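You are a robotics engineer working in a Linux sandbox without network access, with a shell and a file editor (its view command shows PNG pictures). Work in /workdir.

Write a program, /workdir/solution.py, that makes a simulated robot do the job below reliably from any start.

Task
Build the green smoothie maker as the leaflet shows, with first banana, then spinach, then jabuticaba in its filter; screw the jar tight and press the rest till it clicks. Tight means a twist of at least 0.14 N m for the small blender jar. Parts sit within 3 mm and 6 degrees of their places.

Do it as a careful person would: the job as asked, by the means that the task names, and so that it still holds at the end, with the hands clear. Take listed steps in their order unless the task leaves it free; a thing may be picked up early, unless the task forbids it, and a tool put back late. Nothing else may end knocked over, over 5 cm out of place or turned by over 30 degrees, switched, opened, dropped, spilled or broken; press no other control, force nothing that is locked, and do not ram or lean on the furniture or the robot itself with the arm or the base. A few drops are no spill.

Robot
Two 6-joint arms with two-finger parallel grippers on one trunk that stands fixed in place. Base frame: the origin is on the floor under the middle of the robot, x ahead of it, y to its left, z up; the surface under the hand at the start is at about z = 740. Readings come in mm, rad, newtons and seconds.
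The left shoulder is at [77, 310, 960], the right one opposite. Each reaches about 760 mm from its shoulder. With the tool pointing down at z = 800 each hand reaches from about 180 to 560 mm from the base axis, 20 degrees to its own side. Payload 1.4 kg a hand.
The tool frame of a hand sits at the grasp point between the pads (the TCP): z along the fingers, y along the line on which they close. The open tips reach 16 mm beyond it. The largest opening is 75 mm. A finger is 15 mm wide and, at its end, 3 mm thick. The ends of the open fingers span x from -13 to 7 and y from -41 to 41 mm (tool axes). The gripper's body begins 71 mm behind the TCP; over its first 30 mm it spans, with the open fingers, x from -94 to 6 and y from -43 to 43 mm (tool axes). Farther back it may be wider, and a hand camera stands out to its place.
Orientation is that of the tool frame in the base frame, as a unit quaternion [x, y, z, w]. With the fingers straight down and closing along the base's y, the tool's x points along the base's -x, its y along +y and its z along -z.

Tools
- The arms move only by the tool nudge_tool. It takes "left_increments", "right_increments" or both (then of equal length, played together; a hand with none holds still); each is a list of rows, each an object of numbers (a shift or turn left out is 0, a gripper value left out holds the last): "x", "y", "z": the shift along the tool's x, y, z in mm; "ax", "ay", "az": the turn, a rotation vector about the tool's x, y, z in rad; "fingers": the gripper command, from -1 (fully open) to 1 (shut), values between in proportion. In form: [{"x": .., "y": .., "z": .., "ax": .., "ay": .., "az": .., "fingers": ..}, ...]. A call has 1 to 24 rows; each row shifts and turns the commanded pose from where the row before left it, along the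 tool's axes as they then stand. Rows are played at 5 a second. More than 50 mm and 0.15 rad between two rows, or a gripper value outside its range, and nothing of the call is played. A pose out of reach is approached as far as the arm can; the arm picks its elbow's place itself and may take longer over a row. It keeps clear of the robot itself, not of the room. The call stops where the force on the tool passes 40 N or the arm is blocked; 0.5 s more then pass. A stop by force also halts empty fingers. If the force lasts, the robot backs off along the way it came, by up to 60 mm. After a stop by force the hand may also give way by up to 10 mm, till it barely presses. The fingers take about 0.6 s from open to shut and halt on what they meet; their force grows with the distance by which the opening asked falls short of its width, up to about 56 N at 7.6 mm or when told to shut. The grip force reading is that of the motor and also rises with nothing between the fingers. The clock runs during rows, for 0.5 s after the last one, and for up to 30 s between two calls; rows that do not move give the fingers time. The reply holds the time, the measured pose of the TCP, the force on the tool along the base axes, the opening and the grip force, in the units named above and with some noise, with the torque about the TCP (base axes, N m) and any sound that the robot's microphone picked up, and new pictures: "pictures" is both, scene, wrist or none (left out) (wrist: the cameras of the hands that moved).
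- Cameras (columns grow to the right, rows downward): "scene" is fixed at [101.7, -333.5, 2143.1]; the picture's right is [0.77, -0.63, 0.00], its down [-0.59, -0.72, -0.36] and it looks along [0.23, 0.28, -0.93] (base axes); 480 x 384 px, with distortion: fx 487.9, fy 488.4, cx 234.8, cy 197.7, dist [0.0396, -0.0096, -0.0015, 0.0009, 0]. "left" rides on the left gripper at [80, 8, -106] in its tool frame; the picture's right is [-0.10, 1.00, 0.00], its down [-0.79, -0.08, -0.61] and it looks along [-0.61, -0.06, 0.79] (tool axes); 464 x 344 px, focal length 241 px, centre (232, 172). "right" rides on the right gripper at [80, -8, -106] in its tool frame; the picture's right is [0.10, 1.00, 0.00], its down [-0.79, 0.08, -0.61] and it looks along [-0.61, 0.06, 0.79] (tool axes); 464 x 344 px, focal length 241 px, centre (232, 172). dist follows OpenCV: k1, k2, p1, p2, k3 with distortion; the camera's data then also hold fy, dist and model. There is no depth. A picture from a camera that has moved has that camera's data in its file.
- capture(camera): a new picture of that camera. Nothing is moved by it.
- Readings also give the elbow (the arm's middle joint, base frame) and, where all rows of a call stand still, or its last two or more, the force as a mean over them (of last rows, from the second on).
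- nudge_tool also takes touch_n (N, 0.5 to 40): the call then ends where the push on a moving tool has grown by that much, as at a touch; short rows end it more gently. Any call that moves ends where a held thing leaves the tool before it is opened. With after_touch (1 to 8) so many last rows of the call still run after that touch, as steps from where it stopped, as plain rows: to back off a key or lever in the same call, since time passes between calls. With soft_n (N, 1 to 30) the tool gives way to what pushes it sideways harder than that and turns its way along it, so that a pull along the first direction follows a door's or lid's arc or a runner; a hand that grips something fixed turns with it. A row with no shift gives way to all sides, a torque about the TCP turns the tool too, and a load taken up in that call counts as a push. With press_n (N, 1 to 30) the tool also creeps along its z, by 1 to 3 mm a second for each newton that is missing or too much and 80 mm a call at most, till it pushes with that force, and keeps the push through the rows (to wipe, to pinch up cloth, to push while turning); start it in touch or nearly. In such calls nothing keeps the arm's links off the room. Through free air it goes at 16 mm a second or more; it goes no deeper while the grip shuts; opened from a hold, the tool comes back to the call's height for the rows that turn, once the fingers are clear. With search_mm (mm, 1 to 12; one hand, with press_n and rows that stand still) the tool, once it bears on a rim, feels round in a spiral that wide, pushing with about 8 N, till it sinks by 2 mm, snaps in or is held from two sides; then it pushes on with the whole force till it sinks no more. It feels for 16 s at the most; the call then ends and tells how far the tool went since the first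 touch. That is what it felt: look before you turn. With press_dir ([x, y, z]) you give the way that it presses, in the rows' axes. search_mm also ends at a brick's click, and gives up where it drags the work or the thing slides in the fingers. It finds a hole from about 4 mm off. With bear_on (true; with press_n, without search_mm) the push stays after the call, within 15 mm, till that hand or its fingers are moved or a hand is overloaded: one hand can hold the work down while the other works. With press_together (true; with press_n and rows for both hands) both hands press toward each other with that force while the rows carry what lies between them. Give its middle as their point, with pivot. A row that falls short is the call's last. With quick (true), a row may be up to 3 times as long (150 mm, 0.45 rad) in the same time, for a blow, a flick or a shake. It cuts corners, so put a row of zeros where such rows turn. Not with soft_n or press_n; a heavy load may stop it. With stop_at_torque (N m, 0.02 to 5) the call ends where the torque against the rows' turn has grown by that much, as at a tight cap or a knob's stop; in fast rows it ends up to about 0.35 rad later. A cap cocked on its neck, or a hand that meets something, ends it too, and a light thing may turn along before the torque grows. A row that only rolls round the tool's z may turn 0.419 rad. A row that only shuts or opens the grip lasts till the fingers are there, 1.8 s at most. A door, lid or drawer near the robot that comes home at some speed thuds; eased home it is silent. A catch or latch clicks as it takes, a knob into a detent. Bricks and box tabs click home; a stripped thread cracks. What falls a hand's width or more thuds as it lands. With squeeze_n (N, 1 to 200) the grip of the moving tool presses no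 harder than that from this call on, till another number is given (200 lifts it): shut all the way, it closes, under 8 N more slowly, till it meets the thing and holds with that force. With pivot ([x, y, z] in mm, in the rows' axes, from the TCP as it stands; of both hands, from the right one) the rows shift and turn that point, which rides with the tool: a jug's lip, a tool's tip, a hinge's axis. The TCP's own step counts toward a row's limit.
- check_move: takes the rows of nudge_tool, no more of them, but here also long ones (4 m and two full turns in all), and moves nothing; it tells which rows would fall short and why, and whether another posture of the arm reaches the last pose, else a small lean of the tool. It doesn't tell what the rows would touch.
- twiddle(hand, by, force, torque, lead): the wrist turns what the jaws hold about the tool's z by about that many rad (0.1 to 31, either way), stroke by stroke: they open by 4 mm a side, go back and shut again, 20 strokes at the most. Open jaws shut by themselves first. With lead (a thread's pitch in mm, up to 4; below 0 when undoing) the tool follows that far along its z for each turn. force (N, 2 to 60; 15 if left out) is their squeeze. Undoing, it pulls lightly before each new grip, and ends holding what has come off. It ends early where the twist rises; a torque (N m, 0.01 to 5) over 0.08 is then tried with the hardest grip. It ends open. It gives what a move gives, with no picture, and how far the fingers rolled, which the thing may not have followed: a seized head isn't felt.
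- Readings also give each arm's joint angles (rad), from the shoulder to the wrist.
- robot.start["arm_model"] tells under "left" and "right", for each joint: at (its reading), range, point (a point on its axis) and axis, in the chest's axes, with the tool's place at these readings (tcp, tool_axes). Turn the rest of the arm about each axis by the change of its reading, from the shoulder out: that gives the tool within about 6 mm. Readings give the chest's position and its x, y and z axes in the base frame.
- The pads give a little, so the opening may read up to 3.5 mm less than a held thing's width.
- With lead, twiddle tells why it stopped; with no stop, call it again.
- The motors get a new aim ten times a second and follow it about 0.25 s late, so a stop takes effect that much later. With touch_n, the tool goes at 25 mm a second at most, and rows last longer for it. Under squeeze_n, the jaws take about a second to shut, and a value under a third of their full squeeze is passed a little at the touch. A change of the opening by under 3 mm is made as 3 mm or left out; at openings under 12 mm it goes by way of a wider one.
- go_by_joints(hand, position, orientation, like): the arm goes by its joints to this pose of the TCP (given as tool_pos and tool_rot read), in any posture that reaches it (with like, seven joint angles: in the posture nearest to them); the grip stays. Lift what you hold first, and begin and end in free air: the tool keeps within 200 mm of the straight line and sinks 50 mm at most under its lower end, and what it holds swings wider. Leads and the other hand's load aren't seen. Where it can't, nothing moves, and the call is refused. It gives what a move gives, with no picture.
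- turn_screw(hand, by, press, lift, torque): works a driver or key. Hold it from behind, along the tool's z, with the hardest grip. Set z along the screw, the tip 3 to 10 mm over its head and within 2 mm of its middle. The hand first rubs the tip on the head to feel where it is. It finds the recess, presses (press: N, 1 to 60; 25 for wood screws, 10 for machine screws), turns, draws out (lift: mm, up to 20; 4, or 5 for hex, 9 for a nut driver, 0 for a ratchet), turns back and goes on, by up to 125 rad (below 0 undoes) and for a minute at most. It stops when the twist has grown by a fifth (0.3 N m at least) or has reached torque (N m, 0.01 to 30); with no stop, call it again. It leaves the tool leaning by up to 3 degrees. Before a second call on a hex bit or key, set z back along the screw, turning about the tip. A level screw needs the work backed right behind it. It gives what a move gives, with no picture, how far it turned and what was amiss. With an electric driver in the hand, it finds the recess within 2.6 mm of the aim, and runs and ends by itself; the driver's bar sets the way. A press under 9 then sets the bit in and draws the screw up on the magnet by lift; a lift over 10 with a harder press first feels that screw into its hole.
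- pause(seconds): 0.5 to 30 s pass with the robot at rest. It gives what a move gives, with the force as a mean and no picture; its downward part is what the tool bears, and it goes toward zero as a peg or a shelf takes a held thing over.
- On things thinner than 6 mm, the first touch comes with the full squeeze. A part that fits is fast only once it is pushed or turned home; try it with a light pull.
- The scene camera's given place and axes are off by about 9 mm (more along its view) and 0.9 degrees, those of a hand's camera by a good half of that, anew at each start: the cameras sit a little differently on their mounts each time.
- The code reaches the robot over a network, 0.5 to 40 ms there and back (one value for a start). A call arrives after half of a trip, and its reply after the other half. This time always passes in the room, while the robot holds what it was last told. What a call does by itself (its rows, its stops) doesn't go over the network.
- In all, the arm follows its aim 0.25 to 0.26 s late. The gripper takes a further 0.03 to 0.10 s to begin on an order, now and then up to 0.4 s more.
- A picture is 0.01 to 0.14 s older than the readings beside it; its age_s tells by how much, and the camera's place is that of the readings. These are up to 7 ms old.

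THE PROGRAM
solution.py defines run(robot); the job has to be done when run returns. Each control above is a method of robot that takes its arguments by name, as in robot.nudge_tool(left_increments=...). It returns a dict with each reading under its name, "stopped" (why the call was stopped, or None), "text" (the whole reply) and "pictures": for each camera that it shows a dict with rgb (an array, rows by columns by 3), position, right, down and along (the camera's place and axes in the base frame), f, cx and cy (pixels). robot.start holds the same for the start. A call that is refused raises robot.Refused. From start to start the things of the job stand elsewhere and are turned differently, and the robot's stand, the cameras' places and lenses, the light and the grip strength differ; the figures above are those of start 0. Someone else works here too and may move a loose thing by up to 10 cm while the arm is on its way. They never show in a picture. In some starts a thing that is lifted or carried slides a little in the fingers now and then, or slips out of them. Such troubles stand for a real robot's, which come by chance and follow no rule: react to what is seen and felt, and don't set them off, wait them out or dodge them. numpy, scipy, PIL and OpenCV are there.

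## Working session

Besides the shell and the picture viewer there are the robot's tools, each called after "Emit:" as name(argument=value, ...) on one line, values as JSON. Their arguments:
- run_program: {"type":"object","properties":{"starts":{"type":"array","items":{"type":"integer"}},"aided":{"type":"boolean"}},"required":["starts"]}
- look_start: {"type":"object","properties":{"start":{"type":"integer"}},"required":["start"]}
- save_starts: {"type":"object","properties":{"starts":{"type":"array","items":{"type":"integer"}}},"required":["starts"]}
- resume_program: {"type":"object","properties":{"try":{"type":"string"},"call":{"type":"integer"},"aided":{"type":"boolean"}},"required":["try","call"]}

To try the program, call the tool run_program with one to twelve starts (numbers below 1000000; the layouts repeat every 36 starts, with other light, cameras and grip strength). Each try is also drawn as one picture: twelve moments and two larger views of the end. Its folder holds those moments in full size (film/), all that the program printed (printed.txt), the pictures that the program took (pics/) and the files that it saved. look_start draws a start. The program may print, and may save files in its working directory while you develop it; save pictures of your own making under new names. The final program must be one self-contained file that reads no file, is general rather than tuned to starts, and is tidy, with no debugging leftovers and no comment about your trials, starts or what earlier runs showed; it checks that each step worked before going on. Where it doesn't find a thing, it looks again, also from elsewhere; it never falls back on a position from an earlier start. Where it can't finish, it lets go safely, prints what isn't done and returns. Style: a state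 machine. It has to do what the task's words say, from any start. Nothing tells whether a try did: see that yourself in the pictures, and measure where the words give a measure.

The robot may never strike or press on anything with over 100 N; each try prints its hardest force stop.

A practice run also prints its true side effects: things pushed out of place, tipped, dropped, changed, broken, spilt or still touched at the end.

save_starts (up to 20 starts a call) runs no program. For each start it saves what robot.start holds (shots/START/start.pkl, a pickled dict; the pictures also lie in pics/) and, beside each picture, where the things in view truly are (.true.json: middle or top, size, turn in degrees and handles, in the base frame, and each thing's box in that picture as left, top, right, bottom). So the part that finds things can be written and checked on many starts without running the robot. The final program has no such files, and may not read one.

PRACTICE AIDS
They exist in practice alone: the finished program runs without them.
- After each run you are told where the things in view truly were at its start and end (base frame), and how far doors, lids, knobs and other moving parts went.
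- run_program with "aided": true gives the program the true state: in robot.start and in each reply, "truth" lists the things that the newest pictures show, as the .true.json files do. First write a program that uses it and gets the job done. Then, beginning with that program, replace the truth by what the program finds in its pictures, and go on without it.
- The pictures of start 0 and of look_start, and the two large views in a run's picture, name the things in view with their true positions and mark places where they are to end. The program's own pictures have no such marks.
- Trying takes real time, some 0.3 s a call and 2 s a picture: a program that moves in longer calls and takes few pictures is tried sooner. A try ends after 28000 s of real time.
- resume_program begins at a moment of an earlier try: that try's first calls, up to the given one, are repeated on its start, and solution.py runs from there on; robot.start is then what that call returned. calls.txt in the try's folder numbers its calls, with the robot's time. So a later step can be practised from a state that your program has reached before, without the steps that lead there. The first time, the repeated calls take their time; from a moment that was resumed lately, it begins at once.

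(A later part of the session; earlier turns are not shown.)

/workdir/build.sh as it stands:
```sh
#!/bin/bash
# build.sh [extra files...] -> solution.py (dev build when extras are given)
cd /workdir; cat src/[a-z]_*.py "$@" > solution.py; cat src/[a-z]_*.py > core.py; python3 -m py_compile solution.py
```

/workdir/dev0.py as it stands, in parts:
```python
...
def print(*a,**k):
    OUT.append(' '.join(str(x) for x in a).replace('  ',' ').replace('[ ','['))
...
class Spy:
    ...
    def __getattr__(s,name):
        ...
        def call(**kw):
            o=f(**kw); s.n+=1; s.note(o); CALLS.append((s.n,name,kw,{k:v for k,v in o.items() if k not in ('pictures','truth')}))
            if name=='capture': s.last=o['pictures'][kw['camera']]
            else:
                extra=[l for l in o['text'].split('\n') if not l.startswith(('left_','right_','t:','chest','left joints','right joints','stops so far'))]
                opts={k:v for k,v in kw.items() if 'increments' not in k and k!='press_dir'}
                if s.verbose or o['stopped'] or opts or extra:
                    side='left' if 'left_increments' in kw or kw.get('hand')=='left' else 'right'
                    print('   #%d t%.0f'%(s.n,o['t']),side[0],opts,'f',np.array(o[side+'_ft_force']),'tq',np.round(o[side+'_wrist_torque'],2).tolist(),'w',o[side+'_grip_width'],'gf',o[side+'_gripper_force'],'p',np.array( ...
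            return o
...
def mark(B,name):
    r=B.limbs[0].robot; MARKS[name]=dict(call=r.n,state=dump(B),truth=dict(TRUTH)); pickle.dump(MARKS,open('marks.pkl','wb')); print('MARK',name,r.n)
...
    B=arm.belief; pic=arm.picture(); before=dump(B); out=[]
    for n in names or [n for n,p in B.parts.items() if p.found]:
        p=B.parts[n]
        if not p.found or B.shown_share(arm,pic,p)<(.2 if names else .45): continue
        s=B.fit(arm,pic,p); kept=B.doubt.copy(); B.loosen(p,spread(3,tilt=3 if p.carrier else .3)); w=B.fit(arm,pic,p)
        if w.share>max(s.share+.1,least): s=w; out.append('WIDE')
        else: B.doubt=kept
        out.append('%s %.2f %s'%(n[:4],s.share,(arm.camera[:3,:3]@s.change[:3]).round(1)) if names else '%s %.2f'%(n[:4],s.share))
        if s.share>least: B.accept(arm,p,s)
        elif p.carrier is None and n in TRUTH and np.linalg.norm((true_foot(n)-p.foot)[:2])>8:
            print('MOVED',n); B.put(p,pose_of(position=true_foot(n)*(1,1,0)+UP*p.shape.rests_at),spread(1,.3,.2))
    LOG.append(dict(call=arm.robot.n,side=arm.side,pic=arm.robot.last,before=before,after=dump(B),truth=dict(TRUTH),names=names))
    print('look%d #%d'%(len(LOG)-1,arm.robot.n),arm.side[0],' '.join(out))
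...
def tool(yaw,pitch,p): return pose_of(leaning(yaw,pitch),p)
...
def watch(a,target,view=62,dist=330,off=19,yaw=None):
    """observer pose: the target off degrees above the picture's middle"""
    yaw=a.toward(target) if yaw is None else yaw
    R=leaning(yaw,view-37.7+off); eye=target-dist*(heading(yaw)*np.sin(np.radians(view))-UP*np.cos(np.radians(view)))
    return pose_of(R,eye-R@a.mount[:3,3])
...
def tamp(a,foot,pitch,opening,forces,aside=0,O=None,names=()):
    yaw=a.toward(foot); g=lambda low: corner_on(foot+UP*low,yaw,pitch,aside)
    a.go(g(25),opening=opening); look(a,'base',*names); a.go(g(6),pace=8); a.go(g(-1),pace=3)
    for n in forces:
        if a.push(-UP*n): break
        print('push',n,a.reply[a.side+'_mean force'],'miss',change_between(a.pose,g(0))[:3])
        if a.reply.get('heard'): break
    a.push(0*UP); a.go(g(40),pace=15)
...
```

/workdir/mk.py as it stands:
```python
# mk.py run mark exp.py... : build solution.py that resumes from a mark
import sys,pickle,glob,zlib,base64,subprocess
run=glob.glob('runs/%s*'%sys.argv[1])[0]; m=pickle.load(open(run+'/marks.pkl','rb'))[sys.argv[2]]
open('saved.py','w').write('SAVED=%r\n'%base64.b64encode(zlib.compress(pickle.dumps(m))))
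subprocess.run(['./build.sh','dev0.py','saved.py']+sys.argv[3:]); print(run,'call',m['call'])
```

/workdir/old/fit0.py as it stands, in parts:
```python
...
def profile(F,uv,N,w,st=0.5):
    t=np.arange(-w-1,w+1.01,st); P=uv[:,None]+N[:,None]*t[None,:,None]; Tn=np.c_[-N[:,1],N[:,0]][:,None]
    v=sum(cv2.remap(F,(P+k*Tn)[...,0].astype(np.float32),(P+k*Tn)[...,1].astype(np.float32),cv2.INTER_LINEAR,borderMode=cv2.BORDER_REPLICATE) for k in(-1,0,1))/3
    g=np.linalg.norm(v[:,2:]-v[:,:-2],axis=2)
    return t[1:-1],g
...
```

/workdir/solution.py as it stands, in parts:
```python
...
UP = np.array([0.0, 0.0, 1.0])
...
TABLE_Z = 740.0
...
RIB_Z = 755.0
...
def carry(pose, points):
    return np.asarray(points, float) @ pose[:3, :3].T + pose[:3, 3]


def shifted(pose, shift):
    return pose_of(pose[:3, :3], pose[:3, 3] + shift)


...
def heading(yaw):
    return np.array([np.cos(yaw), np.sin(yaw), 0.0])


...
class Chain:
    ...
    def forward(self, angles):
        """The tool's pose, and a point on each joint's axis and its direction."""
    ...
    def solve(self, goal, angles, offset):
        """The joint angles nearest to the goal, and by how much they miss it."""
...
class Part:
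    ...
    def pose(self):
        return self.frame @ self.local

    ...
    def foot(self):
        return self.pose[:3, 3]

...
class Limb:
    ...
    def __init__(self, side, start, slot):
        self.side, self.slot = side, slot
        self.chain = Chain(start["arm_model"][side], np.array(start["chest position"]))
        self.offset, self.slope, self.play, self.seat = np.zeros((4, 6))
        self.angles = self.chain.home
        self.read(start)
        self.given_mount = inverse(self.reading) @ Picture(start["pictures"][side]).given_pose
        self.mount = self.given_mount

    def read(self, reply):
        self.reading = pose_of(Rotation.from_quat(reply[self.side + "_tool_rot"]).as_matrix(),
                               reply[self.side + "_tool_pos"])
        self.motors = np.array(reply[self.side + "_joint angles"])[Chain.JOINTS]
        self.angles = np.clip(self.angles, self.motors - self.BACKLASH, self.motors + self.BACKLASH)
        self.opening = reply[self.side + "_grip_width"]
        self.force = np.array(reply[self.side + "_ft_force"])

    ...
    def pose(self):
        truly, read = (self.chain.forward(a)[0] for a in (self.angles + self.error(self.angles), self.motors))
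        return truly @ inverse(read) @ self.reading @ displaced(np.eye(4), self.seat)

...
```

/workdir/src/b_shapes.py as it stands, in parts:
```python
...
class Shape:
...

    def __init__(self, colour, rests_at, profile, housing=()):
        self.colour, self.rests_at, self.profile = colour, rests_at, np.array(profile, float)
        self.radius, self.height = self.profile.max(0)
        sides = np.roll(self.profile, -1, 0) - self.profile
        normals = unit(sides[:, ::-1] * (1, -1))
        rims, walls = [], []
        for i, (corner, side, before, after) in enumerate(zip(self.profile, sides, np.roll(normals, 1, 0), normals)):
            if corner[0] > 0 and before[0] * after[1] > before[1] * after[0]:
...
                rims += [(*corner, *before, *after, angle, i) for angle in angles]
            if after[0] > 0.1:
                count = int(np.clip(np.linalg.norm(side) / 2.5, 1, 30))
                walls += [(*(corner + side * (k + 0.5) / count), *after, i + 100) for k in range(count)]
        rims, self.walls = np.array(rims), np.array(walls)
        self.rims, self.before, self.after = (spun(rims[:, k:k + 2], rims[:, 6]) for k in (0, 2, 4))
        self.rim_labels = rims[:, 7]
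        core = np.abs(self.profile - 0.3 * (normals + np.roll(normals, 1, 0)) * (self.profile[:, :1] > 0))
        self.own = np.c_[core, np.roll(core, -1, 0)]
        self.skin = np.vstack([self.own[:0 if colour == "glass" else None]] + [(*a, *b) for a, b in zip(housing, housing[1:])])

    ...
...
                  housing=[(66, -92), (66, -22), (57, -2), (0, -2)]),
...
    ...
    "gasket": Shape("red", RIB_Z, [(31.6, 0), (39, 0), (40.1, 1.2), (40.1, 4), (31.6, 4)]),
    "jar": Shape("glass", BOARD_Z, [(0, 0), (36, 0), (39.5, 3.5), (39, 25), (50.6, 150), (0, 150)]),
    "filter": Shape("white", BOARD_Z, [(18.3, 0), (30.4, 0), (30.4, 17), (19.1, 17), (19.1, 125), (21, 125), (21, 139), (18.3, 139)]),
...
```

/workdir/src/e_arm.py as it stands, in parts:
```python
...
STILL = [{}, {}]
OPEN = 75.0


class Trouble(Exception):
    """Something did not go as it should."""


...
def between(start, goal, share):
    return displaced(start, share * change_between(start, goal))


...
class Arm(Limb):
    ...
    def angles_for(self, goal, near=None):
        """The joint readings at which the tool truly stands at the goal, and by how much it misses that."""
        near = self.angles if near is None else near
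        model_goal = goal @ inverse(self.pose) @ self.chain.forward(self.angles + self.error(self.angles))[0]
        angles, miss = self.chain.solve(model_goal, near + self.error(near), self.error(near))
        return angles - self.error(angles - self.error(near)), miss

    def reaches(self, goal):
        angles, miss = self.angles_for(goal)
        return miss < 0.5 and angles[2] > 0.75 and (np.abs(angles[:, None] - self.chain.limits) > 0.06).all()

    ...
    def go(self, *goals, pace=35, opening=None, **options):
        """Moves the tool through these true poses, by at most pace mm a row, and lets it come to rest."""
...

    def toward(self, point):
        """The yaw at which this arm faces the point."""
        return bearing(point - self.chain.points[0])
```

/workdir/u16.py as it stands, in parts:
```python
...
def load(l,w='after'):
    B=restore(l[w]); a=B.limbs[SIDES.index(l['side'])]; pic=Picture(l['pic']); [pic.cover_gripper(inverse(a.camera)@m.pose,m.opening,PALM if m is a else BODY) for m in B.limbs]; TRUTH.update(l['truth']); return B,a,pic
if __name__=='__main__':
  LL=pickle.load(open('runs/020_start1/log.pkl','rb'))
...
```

View /workdir/v/a.png

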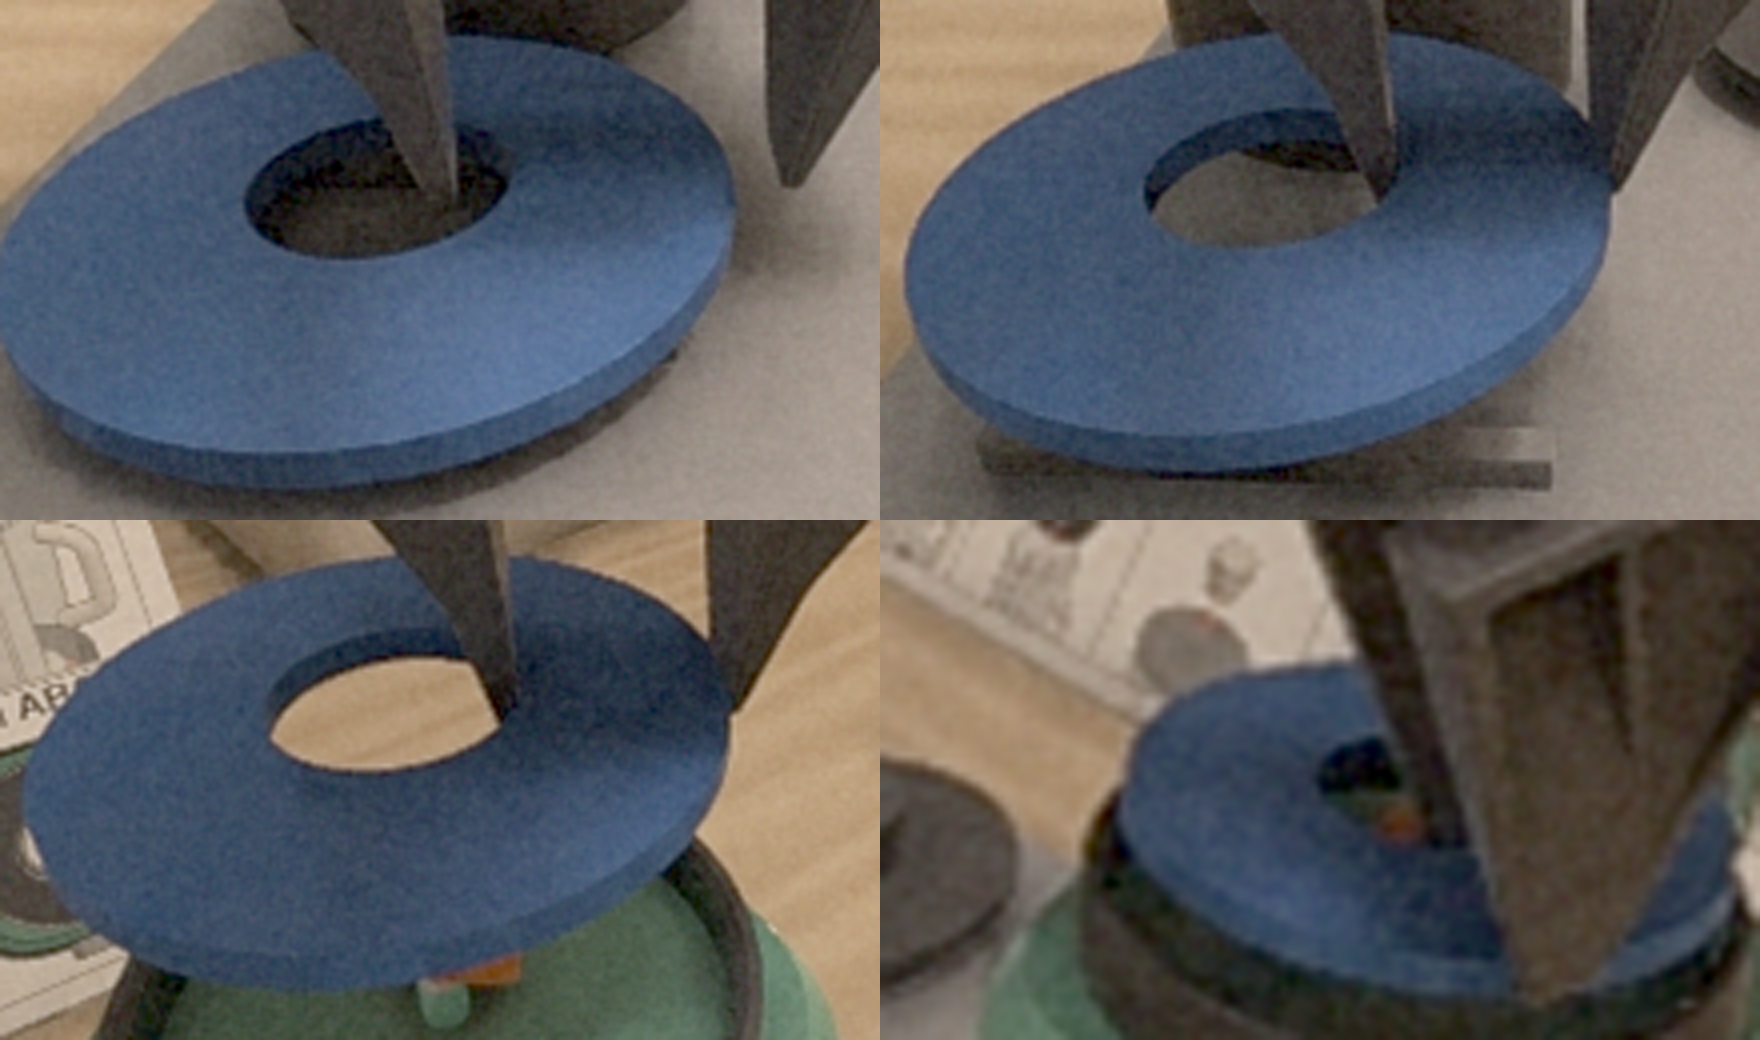

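```bash
cd /workdir; python3 - <<'E'
p='src/e_arm.py'; s=open(p).read()
s=s.replace('''OPEN = 75.0
''','''OPEN = 75.0

# Balls (tool x, y, z and radius) that fill the camera with its stalk, the gripper's body and the wrist.
HAND = np.array([(80, 0, -106, 22), (40, 0, -115, 14), (-44, 0, -125, 42), (-44, 0, -175, 42), (-44, 0, -225, 42)]
                + [(x, y, -84, 16) for x in (-8, -44, -80) for y in (-38, 0, 38)], float)
''')
s=s.replace('''    def toward(self, point):''','''    def clearance(self, pose, opening=None, but=None):
        """How far the hand, with what it holds, would stay from the table and from the other parts."""
        half = (self.opening if opening is None else opening) / 2
        fingers = [(x, sign * (half + y), z, radius) for sign in (1, -1)
                   for x, y, z, radius in ((2, 1.5, 11, 4), (-2, 3, -5, 7), (-10, 4, -25, 12), (-25, 6, -50, 18))]
        balls = np.vstack([HAND, fingers])
        for part in self.belief.parts.values():
            if part.carrier is self:
                balls = np.vstack([balls, np.c_[carry(part.local, part.shape.rims[::8]), np.zeros(len(part.shape.rims[::8]))]])
        points, radii = carry(pose, balls[:, :3]), balls[:, 3]
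        gaps = points[:, 2] - np.where(radii > 12, RIB_Z - 5, TABLE_Z - 5)
        for part in self.belief.parts.values():
            if part.found and part is not but and part.carrier is not self:
                for radius, top in part.shape.bulk:
                    beyond = np.c_[np.linalg.norm(points[:, :2] - part.foot[:2], axis=1) - radius,
                                   points[:, 2] - part.foot[2] - top]
                    gaps = np.minimum(gaps, np.linalg.norm(np.maximum(beyond, 0), axis=1) + np.minimum(beyond.max(1), 0))
        return (gaps - radii).min()

    def drawn_in(self, pose):
        """The pose, or the nearest one to it toward the shoulder that is in easy reach."""
        back = -heading(self.toward(pose[:3, 3]))
        return next((p for p in (shifted(pose, back * step) for step in range(0, 200, 15)) if self.reaches(p)), pose)

    def travel(self, goal, pace=35, opening=None):
        """Goes to a pose in free air by a way that is in reach and keeps clear of everything known."""
        start, ways = self.pose, []
        for lift in (None, 0, 40, 90, 150, 220):
            height = max(start[2, 3], goal[2, 3]) + (lift or 0)
            vias = [] if lift is None else [self.drawn_in(shifted(p, UP * (height - p[2, 3]))) for p in (start, goal)]
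            stops = [start, *vias, goal]
            poses = [between(a, b, share) for a, b in zip(stops, stops[1:]) for share in np.linspace(0, 1, 9)]
            if all(self.angles_for(p)[1] < 5 for p in poses[::2]):
                ends = [(self.clearance(p), p[:3, 3]) for p in (start, goal)]
                wanted = [min(40, *(gap + 0.4 * np.linalg.norm(p[:3, 3] - at) for gap, at in ends)) for p in poses]
                ways.append((max(want - self.clearance(p) for want, p in zip(wanted, poses)), stops[1:]))
                if ways[-1][0] < 3:
                    break
        if not ways or min(way[0] for way in ways) > 25:
            raise Trouble(f"the {self.side} arm has no free way to {goal[:3, 3].round()}")
        if self.go(*min(ways, key=lambda way: way[0])[1], pace=pace, opening=opening):
            raise Trouble(f"the {self.side} arm was stopped on its way")

    def toward(self, point):''')
open(p,'w').write(s)
p='src/b_shapes.py'; s=open(p).read()
s=s.replace("profile, housing=()):","profile, housing=(), bulk=()):")
s=s.replace("        self.radius, self.height = self.profile.max(0)\n","        self.radius, self.height = self.profile.max(0)\n        self.bulk = bulk or [(self.radius, self.height)]\n")
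s=s.replace("(57, -2), (0, -2)])","(57, -2), (0, -2)], bulk=[(55, 14), (82, -5)])")
s=s.replace("(50.6, 150), (0, 150)])","(50.6, 150), (0, 150)], bulk=[(51, 150), (90, 132)])")
open(p,'w').write(s)
E
cat > mock.py <<'E'
# mock.py [start] : dry-runs solution.py (dev build) on an ideal robot without pictures
import sys,pickle,json,numpy as np,os,shutil,tempfile
G={'__name__':'m'}; exec(open('/workdir/solution.py').read(),G); from scipy.spatial.transform import Rotation
class Mock:
    Refused=type('Refused',(Exception,),{})
    def __init__(s,n):
        s.start=st=pickle.load(open('/workdir/shots/%d/start.pkl'%n,'rb')); s.t=0; s.calls=s.pics=0
        st['truth']=json.load(open('/workdir/shots/%d/pics/000_scene.true.json'%n))['things']
        s.ch={k:G['Chain'](st['arm_model'][k],np.array(st['chest position'])) for k in G['SIDES']}; s.q={k:c.home.copy() for k,c in s.ch.items()}; s.w={k:75. for k in s.q}
        if 'SAVED' in G:
            m=pickle.loads(G['zlib'].decompress(G['base64'].b64decode(G['SAVED'])))
            for k in s.q: s.q[k]=m['state']['limbs'][k]['motors']; s.w[k]=m['state']['limbs'][k]['opening']
            s.start={**st,**s.reply(),'truth':[]}
        s.aim={k:s.ch[k].forward(s.q[k])[0] for k in s.q}
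    def reply(s):
        o={'t':s.t,'stopped':None,'text':'','pictures':s.start['pictures']}
        for k,q in s.q.items():
            T=s.ch[k].forward(q)[0]; o.update({k+'_tool_pos':T[:3,3].round(1),k+'_tool_rot':Rotation.from_matrix(T[:3,:3]).as_quat(),k+'_joint angles':np.insert(q,2,0),k+'_grip_width':s.w[k],k+'_gripper_force':0,k+'_ft_force':[0,0,0],k+'_mean force':[0,0,0],k+'_wrist_torque':[0,0,0]})
        return o
    def nudge_tool(s,**kw):
        s.calls+=1
        for k in s.q:
            for r in kw.get(k+'_increments',[]):
                d=np.array([r.get(a,0) for a in('x','y','z','ax','ay','az')]); assert np.linalg.norm(d[:3])<=50 and np.linalg.norm(d[3:])<=.15,d
                s.aim[k]=s.aim[k]@G['displaced'](np.eye(4),d); s.q[k],miss=s.ch[k].solve(s.aim[k],s.q[k],0); s.t+=.2
                if 'fingers' in r: s.w[k]=(1-r['fingers'])*37.5
        s.t+=.5; return s.reply()
    def capture(s,camera):
        s.pics+=1; o=s.reply(); o['pictures']={camera:dict(s.start['pictures'][camera],rgb=np.full((344,464,3),120,np.uint8))}; return o
if __name__=='__main__':
    os.chdir(tempfile.mkdtemp()); G['DRY']=True; r=Mock(int(sys.argv[1])); G['run'](r)
    print('\n'.join(l[:200] for l in G['OUT'] if '-v' in sys.argv or not l.startswith(('look','  #','  '))or 'File' in l)); print('sim t %.0f calls %d pics %d'%(r.t,r.calls,r.pics))
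E
sed -i 's/^def look(arm,\*names,least=.4):/DRY=False\ndef look(arm,*names,least=.4):\n    if DRY: arm.robot.capture(camera=arm.side); return/' dev0.py
cat > x3.py <<'E'
def experiment(B,L,R,P):
    base=P['base']; jar=P['jar']; refs=('base','collar')
    L.travel(watch(L,base.foot+UP*70),opening=6); look(L,*refs)
    R.travel(tool(0,25,(400,-280,1030)),opening=30); look(R)
    for pitch,back,z in ((30,130,230),(45,150,170),(60,170,130),(60,90,170)):
        yaw=R.toward(jar.foot); R.travel(tool(yaw,pitch,jar.foot-back*heading(yaw)+UP*z+heading(yaw+1.57)*20)); look(R)
    mark(B,'jar seen')
E
python3 mk.py 022 'gasket in' x3.py; python3 mock.py 1
```

```text
runs/022_start1 call 191
MARK jar seen 209
real s 0 cpu 1
sim t 20 calls 12 pics 6
```

```bash
cd /workdir && ls && wc -l src/*.py dev0.py x3.py mk.py mock.py && cat x3.py
```

```text
V.pkl
V2.pkl
W.pkl
W2.pkl
__pycache__
ba.py
build.sh
cal.pkl
cams.pkl
cams2.pkl
core.py
crop.py
dev0.py
devlib.py
finger.pkl
lib0.py
mk.py
mock.py
mont.py
old
pics
runs
saved.py
shots
show.py
solution.py
src
start0
u1.py
u10.py
u11.py
u12.py
u13.py
u14.py
u15.py
u16.py
u17.py
u2.py
u3.py
u4.py
u5.py
u6.py
u7.py
u8.py
u9.py
up.py
v
x1.py
x2.py
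x3.py
x4.py
  131 src/a_geometry.py
   84 src/b_shapes.py
  159 src/c_vision.py
  255 src/d_belief.py
  184 src/e_arm.py
  170 dev0.py
    7 x3.py
    5 mk.py
   32 mock.py
 1027 total
def experiment(B,L,R,P):
    base=P['base']; jar=P['jar']; refs=('base','collar')
    L.travel(watch(L,base.foot+UP*70),opening=6); look(L,*refs)
    R.travel(tool(0,25,(400,-280,1030)),opening=30); look(R)
    for pitch,back,z in ((30,130,230),(45,150,170),(60,170,130),(60,90,170)):
        yaw=R.toward(jar.foot); R.travel(tool(yaw,pitch,jar.foot-back*heading(yaw)+UP*z+heading(yaw+1.57)*20)); look(R)
    mark(B,'jar seen')
```

```bash
cd /workdir && cat src/a_geometry.py src/b_shapes.py
```

```text
"""Builds the smoothie maker of the leaflet, part by part, on its motor base.

All parts are round, so they are found and followed by fitting their known rims to the edges in
the hand cameras' pictures. The same fit tells how far each arm truly lies from its readings.
Lengths are in mm, in the base frame unless a name says otherwise.
"""
from dataclasses import dataclass
from itertools import product

import cv2
import numpy as np
from scipy.linalg import block_diag
from scipy.spatial.transform import Rotation

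UP = np.array([0.0, 0.0, 1.0])
SIDES = ("left", "right")
TABLE_Z = 740.0
BOARD_Z = 748.0
RIB_Z = 755.0
DECK_Z = 832.0


# ---------------------------------------------------------------- geometry

def unit(v):
    return v / np.maximum(np.linalg.norm(v, axis=-1, keepdims=True), 1e-9)


def turn(rotvec):
    return cv2.Rodrigues(np.asarray(rotvec, float))[0]


def rotvec_of(rotation):
    return Rotation.from_matrix(rotation).as_rotvec()


def pose_of(rotation=np.eye(3), position=(0, 0, 0)):
    pose = np.eye(4)
    pose[:3, :3], pose[:3, 3] = rotation, position
    return pose


def inverse(pose):
    return pose_of(pose[:3, :3].T, -pose[:3, :3].T @ pose[:3, 3])


def carry(pose, points):
    return np.asarray(points, float) @ pose[:3, :3].T + pose[:3, 3]


def shifted(pose, shift):
    return pose_of(pose[:3, :3], pose[:3, 3] + shift)


def turned_about(point, rotvec):
    """The motion that turns everything by rotvec about the point."""
    rotation = turn(rotvec)
    return pose_of(rotation, point - rotation @ point)


def displaced(pose, change):
    """The pose shifted by the first three numbers and turned in place by the last three."""
    return pose_of(turn(change[3:]) @ pose[:3, :3], pose[:3, 3] + change[:3])


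def change_between(start, end):
    return np.r_[end[:3, 3] - start[:3, 3], rotvec_of(end[:3, :3] @ start[:3, :3].T)]


def twist_at(point, axes=np.eye(3)):
    """Maps a shift and a turn at the point, in these axes, to a twist about the origin."""
    return np.block([[axes, np.cross(point, axes.T).T], [np.zeros((3, 3)), axes]])


def heading(yaw):
    return np.array([np.cos(yaw), np.sin(yaw), 0.0])


def bearing(vector):
    return np.arctan2(vector[1], vector[0])


def wrapped(angle):
    return (angle + np.pi) % (2 * np.pi) - np.pi


def tilt_of(pose):
    """Degrees between a part's axis and the vertical."""
    return np.degrees(np.arccos(np.clip(pose[2, 2], -1, 1)))


def leaning(yaw, pitch):
    """Tool axes with the fingers swung from straight down by pitch (degrees) toward yaw (rad)."""
    return turn(yaw * UP) @ turn([0, -np.radians(pitch), 0]) @ np.diag([-1.0, 1.0, -1.0])


class Chain:
    """The kinematics of one arm."""
    JOINTS = [0, 1, 3, 4, 5, 6]
    LEVER = 200.0
    STRAIGHTEST = 0.55      # rad; an elbow that is bent less makes the arm swing

    def __init__(self, model, chest):
        self.home = np.array(model["at"])[self.JOINTS]
        self.limits = np.array(model["range"])[self.JOINTS]
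        self.limits[2, 0] = self.STRAIGHTEST
        self.points = np.array(model["point"])[self.JOINTS] + chest
        self.axes = unit(np.array(model["axis"])[self.JOINTS])
        axes = Rotation.from_matrix(np.array(model["tool_axes"]).T).as_matrix()
        self.tool = pose_of(axes, np.array(model["tcp"]) + chest)

    def forward(self, angles):
        """The tool's pose, and a point on each joint's axis and its direction."""
        pose, points, axes = np.eye(4), [], []
        for point, axis, change in zip(self.points, self.axes, angles - self.home):
            points.append(carry(pose, point))
            axes.append(pose[:3, :3] @ axis)
            pose = pose @ turned_about(point, axis * change)
        return pose @ self.tool, np.array(points), np.array(axes)

    def solve(self, goal, angles, offset):
        """The joint angles nearest to the goal, and by how much they miss it."""
        for _ in range(60):
            pose, points, axes = self.forward(angles)
            miss = change_between(pose, goal) * np.repeat([1, self.LEVER], 3)
            if np.linalg.norm(miss) < 0.02:
                break
            slopes = np.hstack([np.cross(axes, pose[:3, 3] - points), self.LEVER * axes])
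            step = np.linalg.solve(slopes @ slopes.T + 10 * np.eye(6), slopes @ miss)
            angles = np.clip(angles + step * min(1, 0.3 / np.abs(step).max()), *self.limits.T + offset)
        return angles, np.linalg.norm(miss)


# ---------------------------------------------------------------- the parts

class Shape:
    """A round part. Its profile runs anticlockwise through corners (radius, height above the foot)."""

    def __init__(self, colour, rests_at, profile, housing=(), bulk=()):
        self.colour, self.rests_at, self.profile = colour, rests_at, np.array(profile, float)
        self.radius, self.height = self.profile.max(0)
        self.bulk = bulk or [(self.radius, self.height)]
        sides = np.roll(self.profile, -1, 0) - self.profile
        normals = unit(sides[:, ::-1] * (1, -1))
        rims, walls = [], []
        for i, (corner, side, before, after) in enumerate(zip(self.profile, sides, np.roll(normals, 1, 0), normals)):
            if corner[0] > 0 and before[0] * after[1] > before[1] * after[0]:
                angles = np.linspace(0, 2 * np.pi, int(max(48, 1.7 * corner[0])), endpoint=False)
                rims += [(*corner, *before, *after, angle, i) for angle in angles]
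            if after[0] > 0.1:
                count = int(np.clip(np.linalg.norm(side) / 2.5, 1, 30))
                walls += [(*(corner + side * (k + 0.5) / count), *after, i + 100) for k in range(count)]
        rims, self.walls = np.array(rims), np.array(walls)
        self.rims, self.before, self.after = (spun(rims[:, k:k + 2], rims[:, 6]) for k in (0, 2, 4))
        self.rim_labels = rims[:, 7]
        core = np.abs(self.profile - 0.3 * (normals + np.roll(normals, 1, 0)) * (self.profile[:, :1] > 0))
        self.own = np.c_[core, np.roll(core, -1, 0)]
        self.skin = np.vstack([self.own[:0 if colour == "glass" else None]] + [(*a, *b) for a, b in zip(housing, housing[1:])])

    def edges(self, eye):
        """Points on the edges as seen from eye, the way across each edge, and whether that way leads outward."""
        faces = sum((((eye - self.rims) * normals).sum(1) > 0).astype(int) for normals in (self.before, self.after))
        kept = (faces == 1) | (faces == 2) & ((self.before * self.after).sum(1) < 0.5)
        rims = self.rims[kept]
        across = unit(np.cross(np.cross(UP, rims), eye - rims))
        across *= np.sign((across * (self.before + self.after)[kept]).sum(1) + 1e-9)[:, None]
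        radius, z, out, up = self.walls.T[:4]
        graze = (radius - up * (eye[2] - z) / out) / np.hypot(*eye[:2])
        walls, graze = np.tile(self.walls[abs(graze) < 1], (2, 1)), np.arccos(graze[abs(graze) < 1])
        angles = bearing(eye) + np.r_[graze, -graze]
        self.labels = np.r_[self.rim_labels[kept], walls[:, 4]].astype(int)
        return (np.vstack([rims, spun(walls[:, :2], angles)]), np.vstack([across, spun(walls[:, 2:4], angles)]),
                np.r_[faces[kept] == 1, np.ones(len(walls), bool)])


def spun(flat, angles):
    return np.c_[flat[:, 0] * np.cos(angles), flat[:, 0] * np.sin(angles), flat[:, 1]]


def ball(radius):
    angles = np.linspace(0, np.pi, 13)
    return np.round(radius * np.c_[np.sin(angles), 1 - np.cos(angles)], 3)


def hidden_by(faces, pose, points):
    """Which points, in a camera's frame, lie behind these cone faces of a part that stands at pose."""
    starts, eye = carry(inverse(pose), points), inverse(pose)[:3, 3]
    rays = eye - starts
    r0, z0, r1, z1 = faces.T[:, :, None]
    rise = z1 - z0 + 1e-3
    radius, growth = r0 + (r1 - r0) * (starts[:, 2] - z0) / rise, (r1 - r0) * rays[:, 2] / rise
    a = (rays[:, :2] ** 2).sum(1) - growth ** 2
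    b = (rays[:, :2] * starts[:, :2]).sum(1) - radius * growth
    room = b ** 2 - a * ((starts[:, :2] ** 2).sum(1) - radius ** 2)
    cuts = (np.sqrt(np.abs(room)) * np.array([-1, 1])[:, None, None] - b) / (a + 1e-9)
    along = (starts[:, 2] + cuts * rays[:, 2] - z0) / rise
    return ((room > 0) & (cuts > 0) & (cuts < 1) & (along >= 0) & (along <= 1)).any((0, 1))


SHAPES = {
    "base": Shape("black", DECK_Z, [(50.4, 0.4), (54.6, 0), (54.5, 14), (53.2, 14), (50.4, 11)],
                  housing=[(66, -92), (66, -22), (57, -2), (0, -2)], bulk=[(55, 14), (82, -5)]),
    "clutch": Shape("orange", BOARD_Z, [(0, 0), (13, 0), (13, 11), (12.2, 17), (0, 17)]),
    "pad": Shape("blue", RIB_Z, [(18.6, 0), (49.9, 0), (49.9, 6), (18.6, 6)]),
    "collar": Shape("black", BOARD_Z, [(16.7, 0), (47.4, 0), (49.3, 2), (49.3, 42), (42.7, 42), (40.7, 40), (40.7, 16), (16.7, 16)]),
    "impeller": Shape("metal", BOARD_Z, [(0, 0), (39.7, 0), (39.7, 4), (7, 4), (7, 22), (0, 22)]),
    "gasket": Shape("red", RIB_Z, [(31.6, 0), (39, 0), (40.1, 1.2), (40.1, 4), (31.6, 4)]),
    "jar": Shape("glass", BOARD_Z, [(0, 0), (36, 0), (39.5, 3.5), (39, 25), (50.6, 150), (0, 150)], bulk=[(51, 150), (90, 132)]),
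    "filter": Shape("white", BOARD_Z, [(18.3, 0), (30.4, 0), (30.4, 17), (19.1, 17), (19.1, 125), (21, 125), (21, 139), (18.3, 139)]),
    "banana": Shape("yellow", BOARD_Z, [(0, 0), (12, 0), (13.9, 2), (13.9, 38), (12, 40), (0, 40)]),
    "spinach": Shape("green", BOARD_Z + 2, ball(14.3)),
    "jabuticaba": Shape("purple", BOARD_Z + 2, ball(13.1)),
    "lid": Shape("black", BOARD_Z, [(17, 0), (44, 0), (48, 4), (48, 8), (52.7, 8), (52.7, 13), (24, 13), (24, 27), (18.5, 27), (17, 25.5)]),
    "cap": Shape("white", BOARD_Z, [(0, 0), (16.5, 0), (16.5, 13), (20.5, 13), (20.5, 27), (19.4, 28), (0, 28)]),
}
```

```bash
cd /workdir && cat src/c_vision.py
```

```text
# ---------------------------------------------------------------- pictures

# One finger's outline as its camera sees it: tool x, distance from the gripping face, tool z.
FINGER = np.array([(-47.1, 1.4, -38), (-31.7, 0.8, -18), (-14.5, -0.2, 2), (-2.8, -0.3, 14.5), (6.9, 0, 15.2),
                   (7.5, 2.3, 15), (7.9, 4.7, 0), (7.9, 6.9, -12), (8.3, 10.5, -22), (8.4, 18, -40)])
FINGER_ROOT = np.array([(8, 28, -66), (8, -2, -66), (-70, -2, -66)])
PALM = np.array([(8, -70, -57), (8, 70, -57), (8, 70, -100), (8, -70, -100)])
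BODY = np.array(list(product((8, -80), (-45, 45), (-66, -170))))

# Weights on log(red / green), log(blue / green) and log(brightness): a clear border of the colour is a step of 1.
HUES = {"black": (0, 0, -2.5), "blue": (-2, 2, 0), "red": (2.5, 0, 0), "orange": (2, -2, 0), "yellow": (-5, -7, 0),
        "green": (-3, -2, -0.5), "purple": (2.5, 2.5, -0.5), "white": (-7, 7, 0), "glass": (-9, 9, 0)}


def sample(image, spots):
    spots = spots.astype(np.float32)
    return cv2.remap(image, spots[..., 0], spots[..., 1], cv2.INTER_LINEAR, borderMode=cv2.BORDER_REPLICATE)


def blurred(image, width):
    return cv2.GaussianBlur(image, (0, 0), width)


def gradient(image):
    return [cv2.Sobel(image, cv2.CV_32F, 1 - k, k) / 8 for k in (0, 1)]


def peak_offsets(steps, strength, score):
    """Per row, where the strength peaks at the best-scored step, between the steps."""
    rows, best = np.arange(len(score)), score[:, 1:-1].argmax(1) + 1
    before, at, after = (strength[rows, best + k] for k in (-1, 0, 1))
    between = np.clip(0.5 * (before - after) / np.minimum(before - 2 * at + after, -1e-6), -0.5, 0.5)
    return steps[best] + between * (steps[1] - steps[0]), best


class Picture:
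    """A hand camera's picture, prepared for finding edges. Points are given in the camera's frame."""

    def __init__(self, data):
        self.focal, self.centre = data["f"], np.array([data["cx"], data["cy"]])
        axes = Rotation.from_matrix(np.array([data["right"], data["down"], data["along"]]).T).as_matrix()
        self.given_pose = pose_of(axes, data["position"])
        self.rgb = blurred(data["rgb"].astype(np.float32), 0.6)
        self.rgb *= 120 / np.percentile(self.rgb[:200].mean(2), 70)
        logs = np.log(blurred(self.rgb, 0.7) + 8)
        self.logs = np.dstack([logs[..., 0] - logs[..., 1], logs[..., 2] - logs[..., 1], logs.max(2)])
        self.covered = np.zeros(self.rgb.shape[:2], bool)
        self.fields = {}

    def project(self, points):
        return points[..., :2] / np.maximum(points[..., 2:], 1) * self.focal + self.centre

    def normals(self, points, across):
        """The ways across the edges, in the picture."""
        rays = unit(points)
        return unit((across - rays * (across * rays).sum(1, keepdims=True))[:, :2])

    def slopes(self, points, normals, about=0):
        """How each point's picture moves along its normal with a shift, and with a turn about a point."""
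        push = np.c_[normals, -(normals * points[:, :2]).sum(1) / points[:, 2]] * self.focal / points[:, 2:]
        return np.c_[push, np.cross(points - about, push)]

    def shows(self, spots):
        """Which spots lie in the picture and beside the gripper."""
        height, width = self.covered.shape
        column, row = np.clip(spots[..., 0], 0, width - 1), np.clip(spots[..., 1], 0, height - 1)
        inside = (column > 2) & (column < width - 3) & (row > 2) & (row < height - 3)
        return inside & ~self.covered[row.astype(int), column.astype(int)]

    def cover_gripper(self, pose, opening, body):
        """Leaves out what a gripper at this pose before the camera hides."""
        mask = np.zeros(self.covered.shape, np.uint8)
        pieces = [body]
        for sign in (1, -1):
            for piece in (FINGER[1:8], np.vstack([FINGER[[0, 1, 7, 8, 9]], FINGER_ROOT])):
                pieces.append((piece + (0, opening / 2, 0)) * (1, sign, 1))
        for piece in pieces:
            corners = carry(pose, piece)
            if corners[:, 2].min() > 15:
                cv2.fillConvexPoly(mask, cv2.convexHull(self.project(corners).round().astype(np.int32)), 1)
        self.covered |= cv2.dilate(mask, np.ones((7, 7), np.uint8)) > 0

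    def hue(self, colour):
        return self.logs @ np.float32(HUES[colour])

    def field(self, colour):
        """Per pixel, the way out of the colour; without a colour, the way across any edge, at twice its angle."""
        if colour not in self.fields:
            if colour:
                field = -3.2 * np.dstack(gradient(blurred(self.hue(colour), 0.7)))
            else:
                right, down = gradient(np.sqrt(self.rgb + 4))
                field = np.dstack([(right ** 2 - down ** 2).sum(2), 2 * (right * down).sum(2)]) / 0.15
            field = field / np.sqrt(0.25 + (field ** 2).sum(2, keepdims=True))
            self.fields[colour] = blurred(field * ~self.covered[..., None], 0.9)
        return self.fields[colour]

    def match(self, spots, normals, outward, colour):
        """How well edges with these normals lie at each set of spots, from 0 to about 1."""
        doubled = np.c_[normals[:, 0] ** 2 - normals[:, 1] ** 2, 2 * normals[:, 0] * normals[:, 1]]
        shown = self.shows(spots)
        total = 0.5 * ((sample(self.field(None), spots) * doubled).sum(2) * shown).sum(1)
        if outward.any():
            along = (sample(self.field(colour), spots[:, outward]) * normals[outward]).sum(2)
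            total += (along * shown[:, outward]).sum(1)
        weights = 0.5 + outward
        return total / (0.7 * shown @ weights + 0.3 * weights.sum())

    def nearest_edges(self, spots, normals, outward, colour, reach):
        """How far along its normal from each spot an edge lies, and how clear that edge is (0 to 1)."""
        steps = np.arange(-reach - 0.5, reach + 0.6, 0.5)
        beside = np.c_[-normals[:, 1], normals[:, 0]][:, None]

        def step_in(image, span):
            return sum(sign * sample(image, spots[:, None] + k * beside + normals[:, None] * (steps[:, None] - sign * span))
                       for k in (-1, 0, 1) for sign in (1, -1)) / 3

        strength = np.linalg.norm(step_in(self.rgb, 0.6), axis=-1) / 12
        level = sample(self.rgb, spots[:, None] + normals[:, None] * steps[:, None]).mean(2)
        clear = np.clip((strength * np.sqrt(120 / (level + 10)) - 0.25) / 0.6, 0, 1)
        score = np.tanh(strength / 1.5)
        if outward.any():
            fall = step_in(self.hue(colour), 1.5)[outward]
            if colour == "glass":
                strength[outward], clear[outward], score[outward] = fall, 1, 1
            clear[outward] *= np.clip((fall - 0.15) / 0.35, 0, 1)
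            score[outward] *= np.tanh(np.maximum(fall, 0))
        clear *= (strength >= np.roll(strength, 1, 1)) & (strength > np.roll(strength, -1, 1))
        offsets, best = peak_offsets(steps, strength, score * (clear > 0) * np.exp(-0.5 * (steps / (0.7 * reach)) ** 2))
        return offsets, clear[np.arange(len(best)), best]


def fit_mount(pictures, mount, opening):
    """Where the camera truly sits on the tool, from the open fingers' outlines. Also the share that fits."""
    share = (np.arange(7)[:, None, None] + 0.5) / 7
    along = np.tile(np.diff(FINGER, axis=0), (7, 1))
    points = (FINGER[:-1] + share * np.diff(FINGER, axis=0)).reshape(-1, 3) + (0, opening / 2, 0)
    points = carry(inverse(mount), np.vstack([points, points * (1, -1, 1)]))
    along = np.vstack([along, -along * (1, -1, 1)]) @ mount[:3, :3]
    lens, light = pictures[0], np.mean([np.sqrt(p.rgb.mean(2) + 4) for p in pictures], 0)
    normals = lens.normals(points, np.cross(along, points))
    shifts = np.array(list(product(np.arange(-15, 15.1, 1.5), repeat=3)))
    spots = lens.project(points + shifts[:, None])
    steps = sample(light, spots + 2 * normals) - sample(light, spots - 2 * normals)
    error = np.r_[shifts[np.minimum(steps, 2.5).sum(1).argmax()], 0, 0, 0]
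    prior = np.diag(1 / np.r_[[4.0] * 3, [0.008] * 3] ** 2)
    for reach in (4, 3, 3, 2, 2, 1.5):
        moved = carry(pose_of(turn(error[3:]), error[:3]), points)
        normals, steps = lens.normals(moved, np.cross(along, moved)), np.arange(-reach - 0.5, reach + 0.6, 0.5)
        line = lens.project(moved)[:, None] + normals[:, None] * steps[:, None]
        strength = sample(light, line + 0.5 * normals[:, None]) - sample(light, line - 0.5 * normals[:, None])
        offsets, _ = peak_offsets(steps, strength, strength)
        weights = (strength.max(1) > 0.25) / (1 + (4 * offsets / reach) ** 2)
        slopes = lens.slopes(moved, normals)
        weighted = slopes.T * weights / 0.5
        error += np.linalg.solve(weighted @ slopes + prior, weighted @ offsets - prior @ error)
    return mount @ inverse(pose_of(turn(error[3:]), error[:3])), weights.mean()
```

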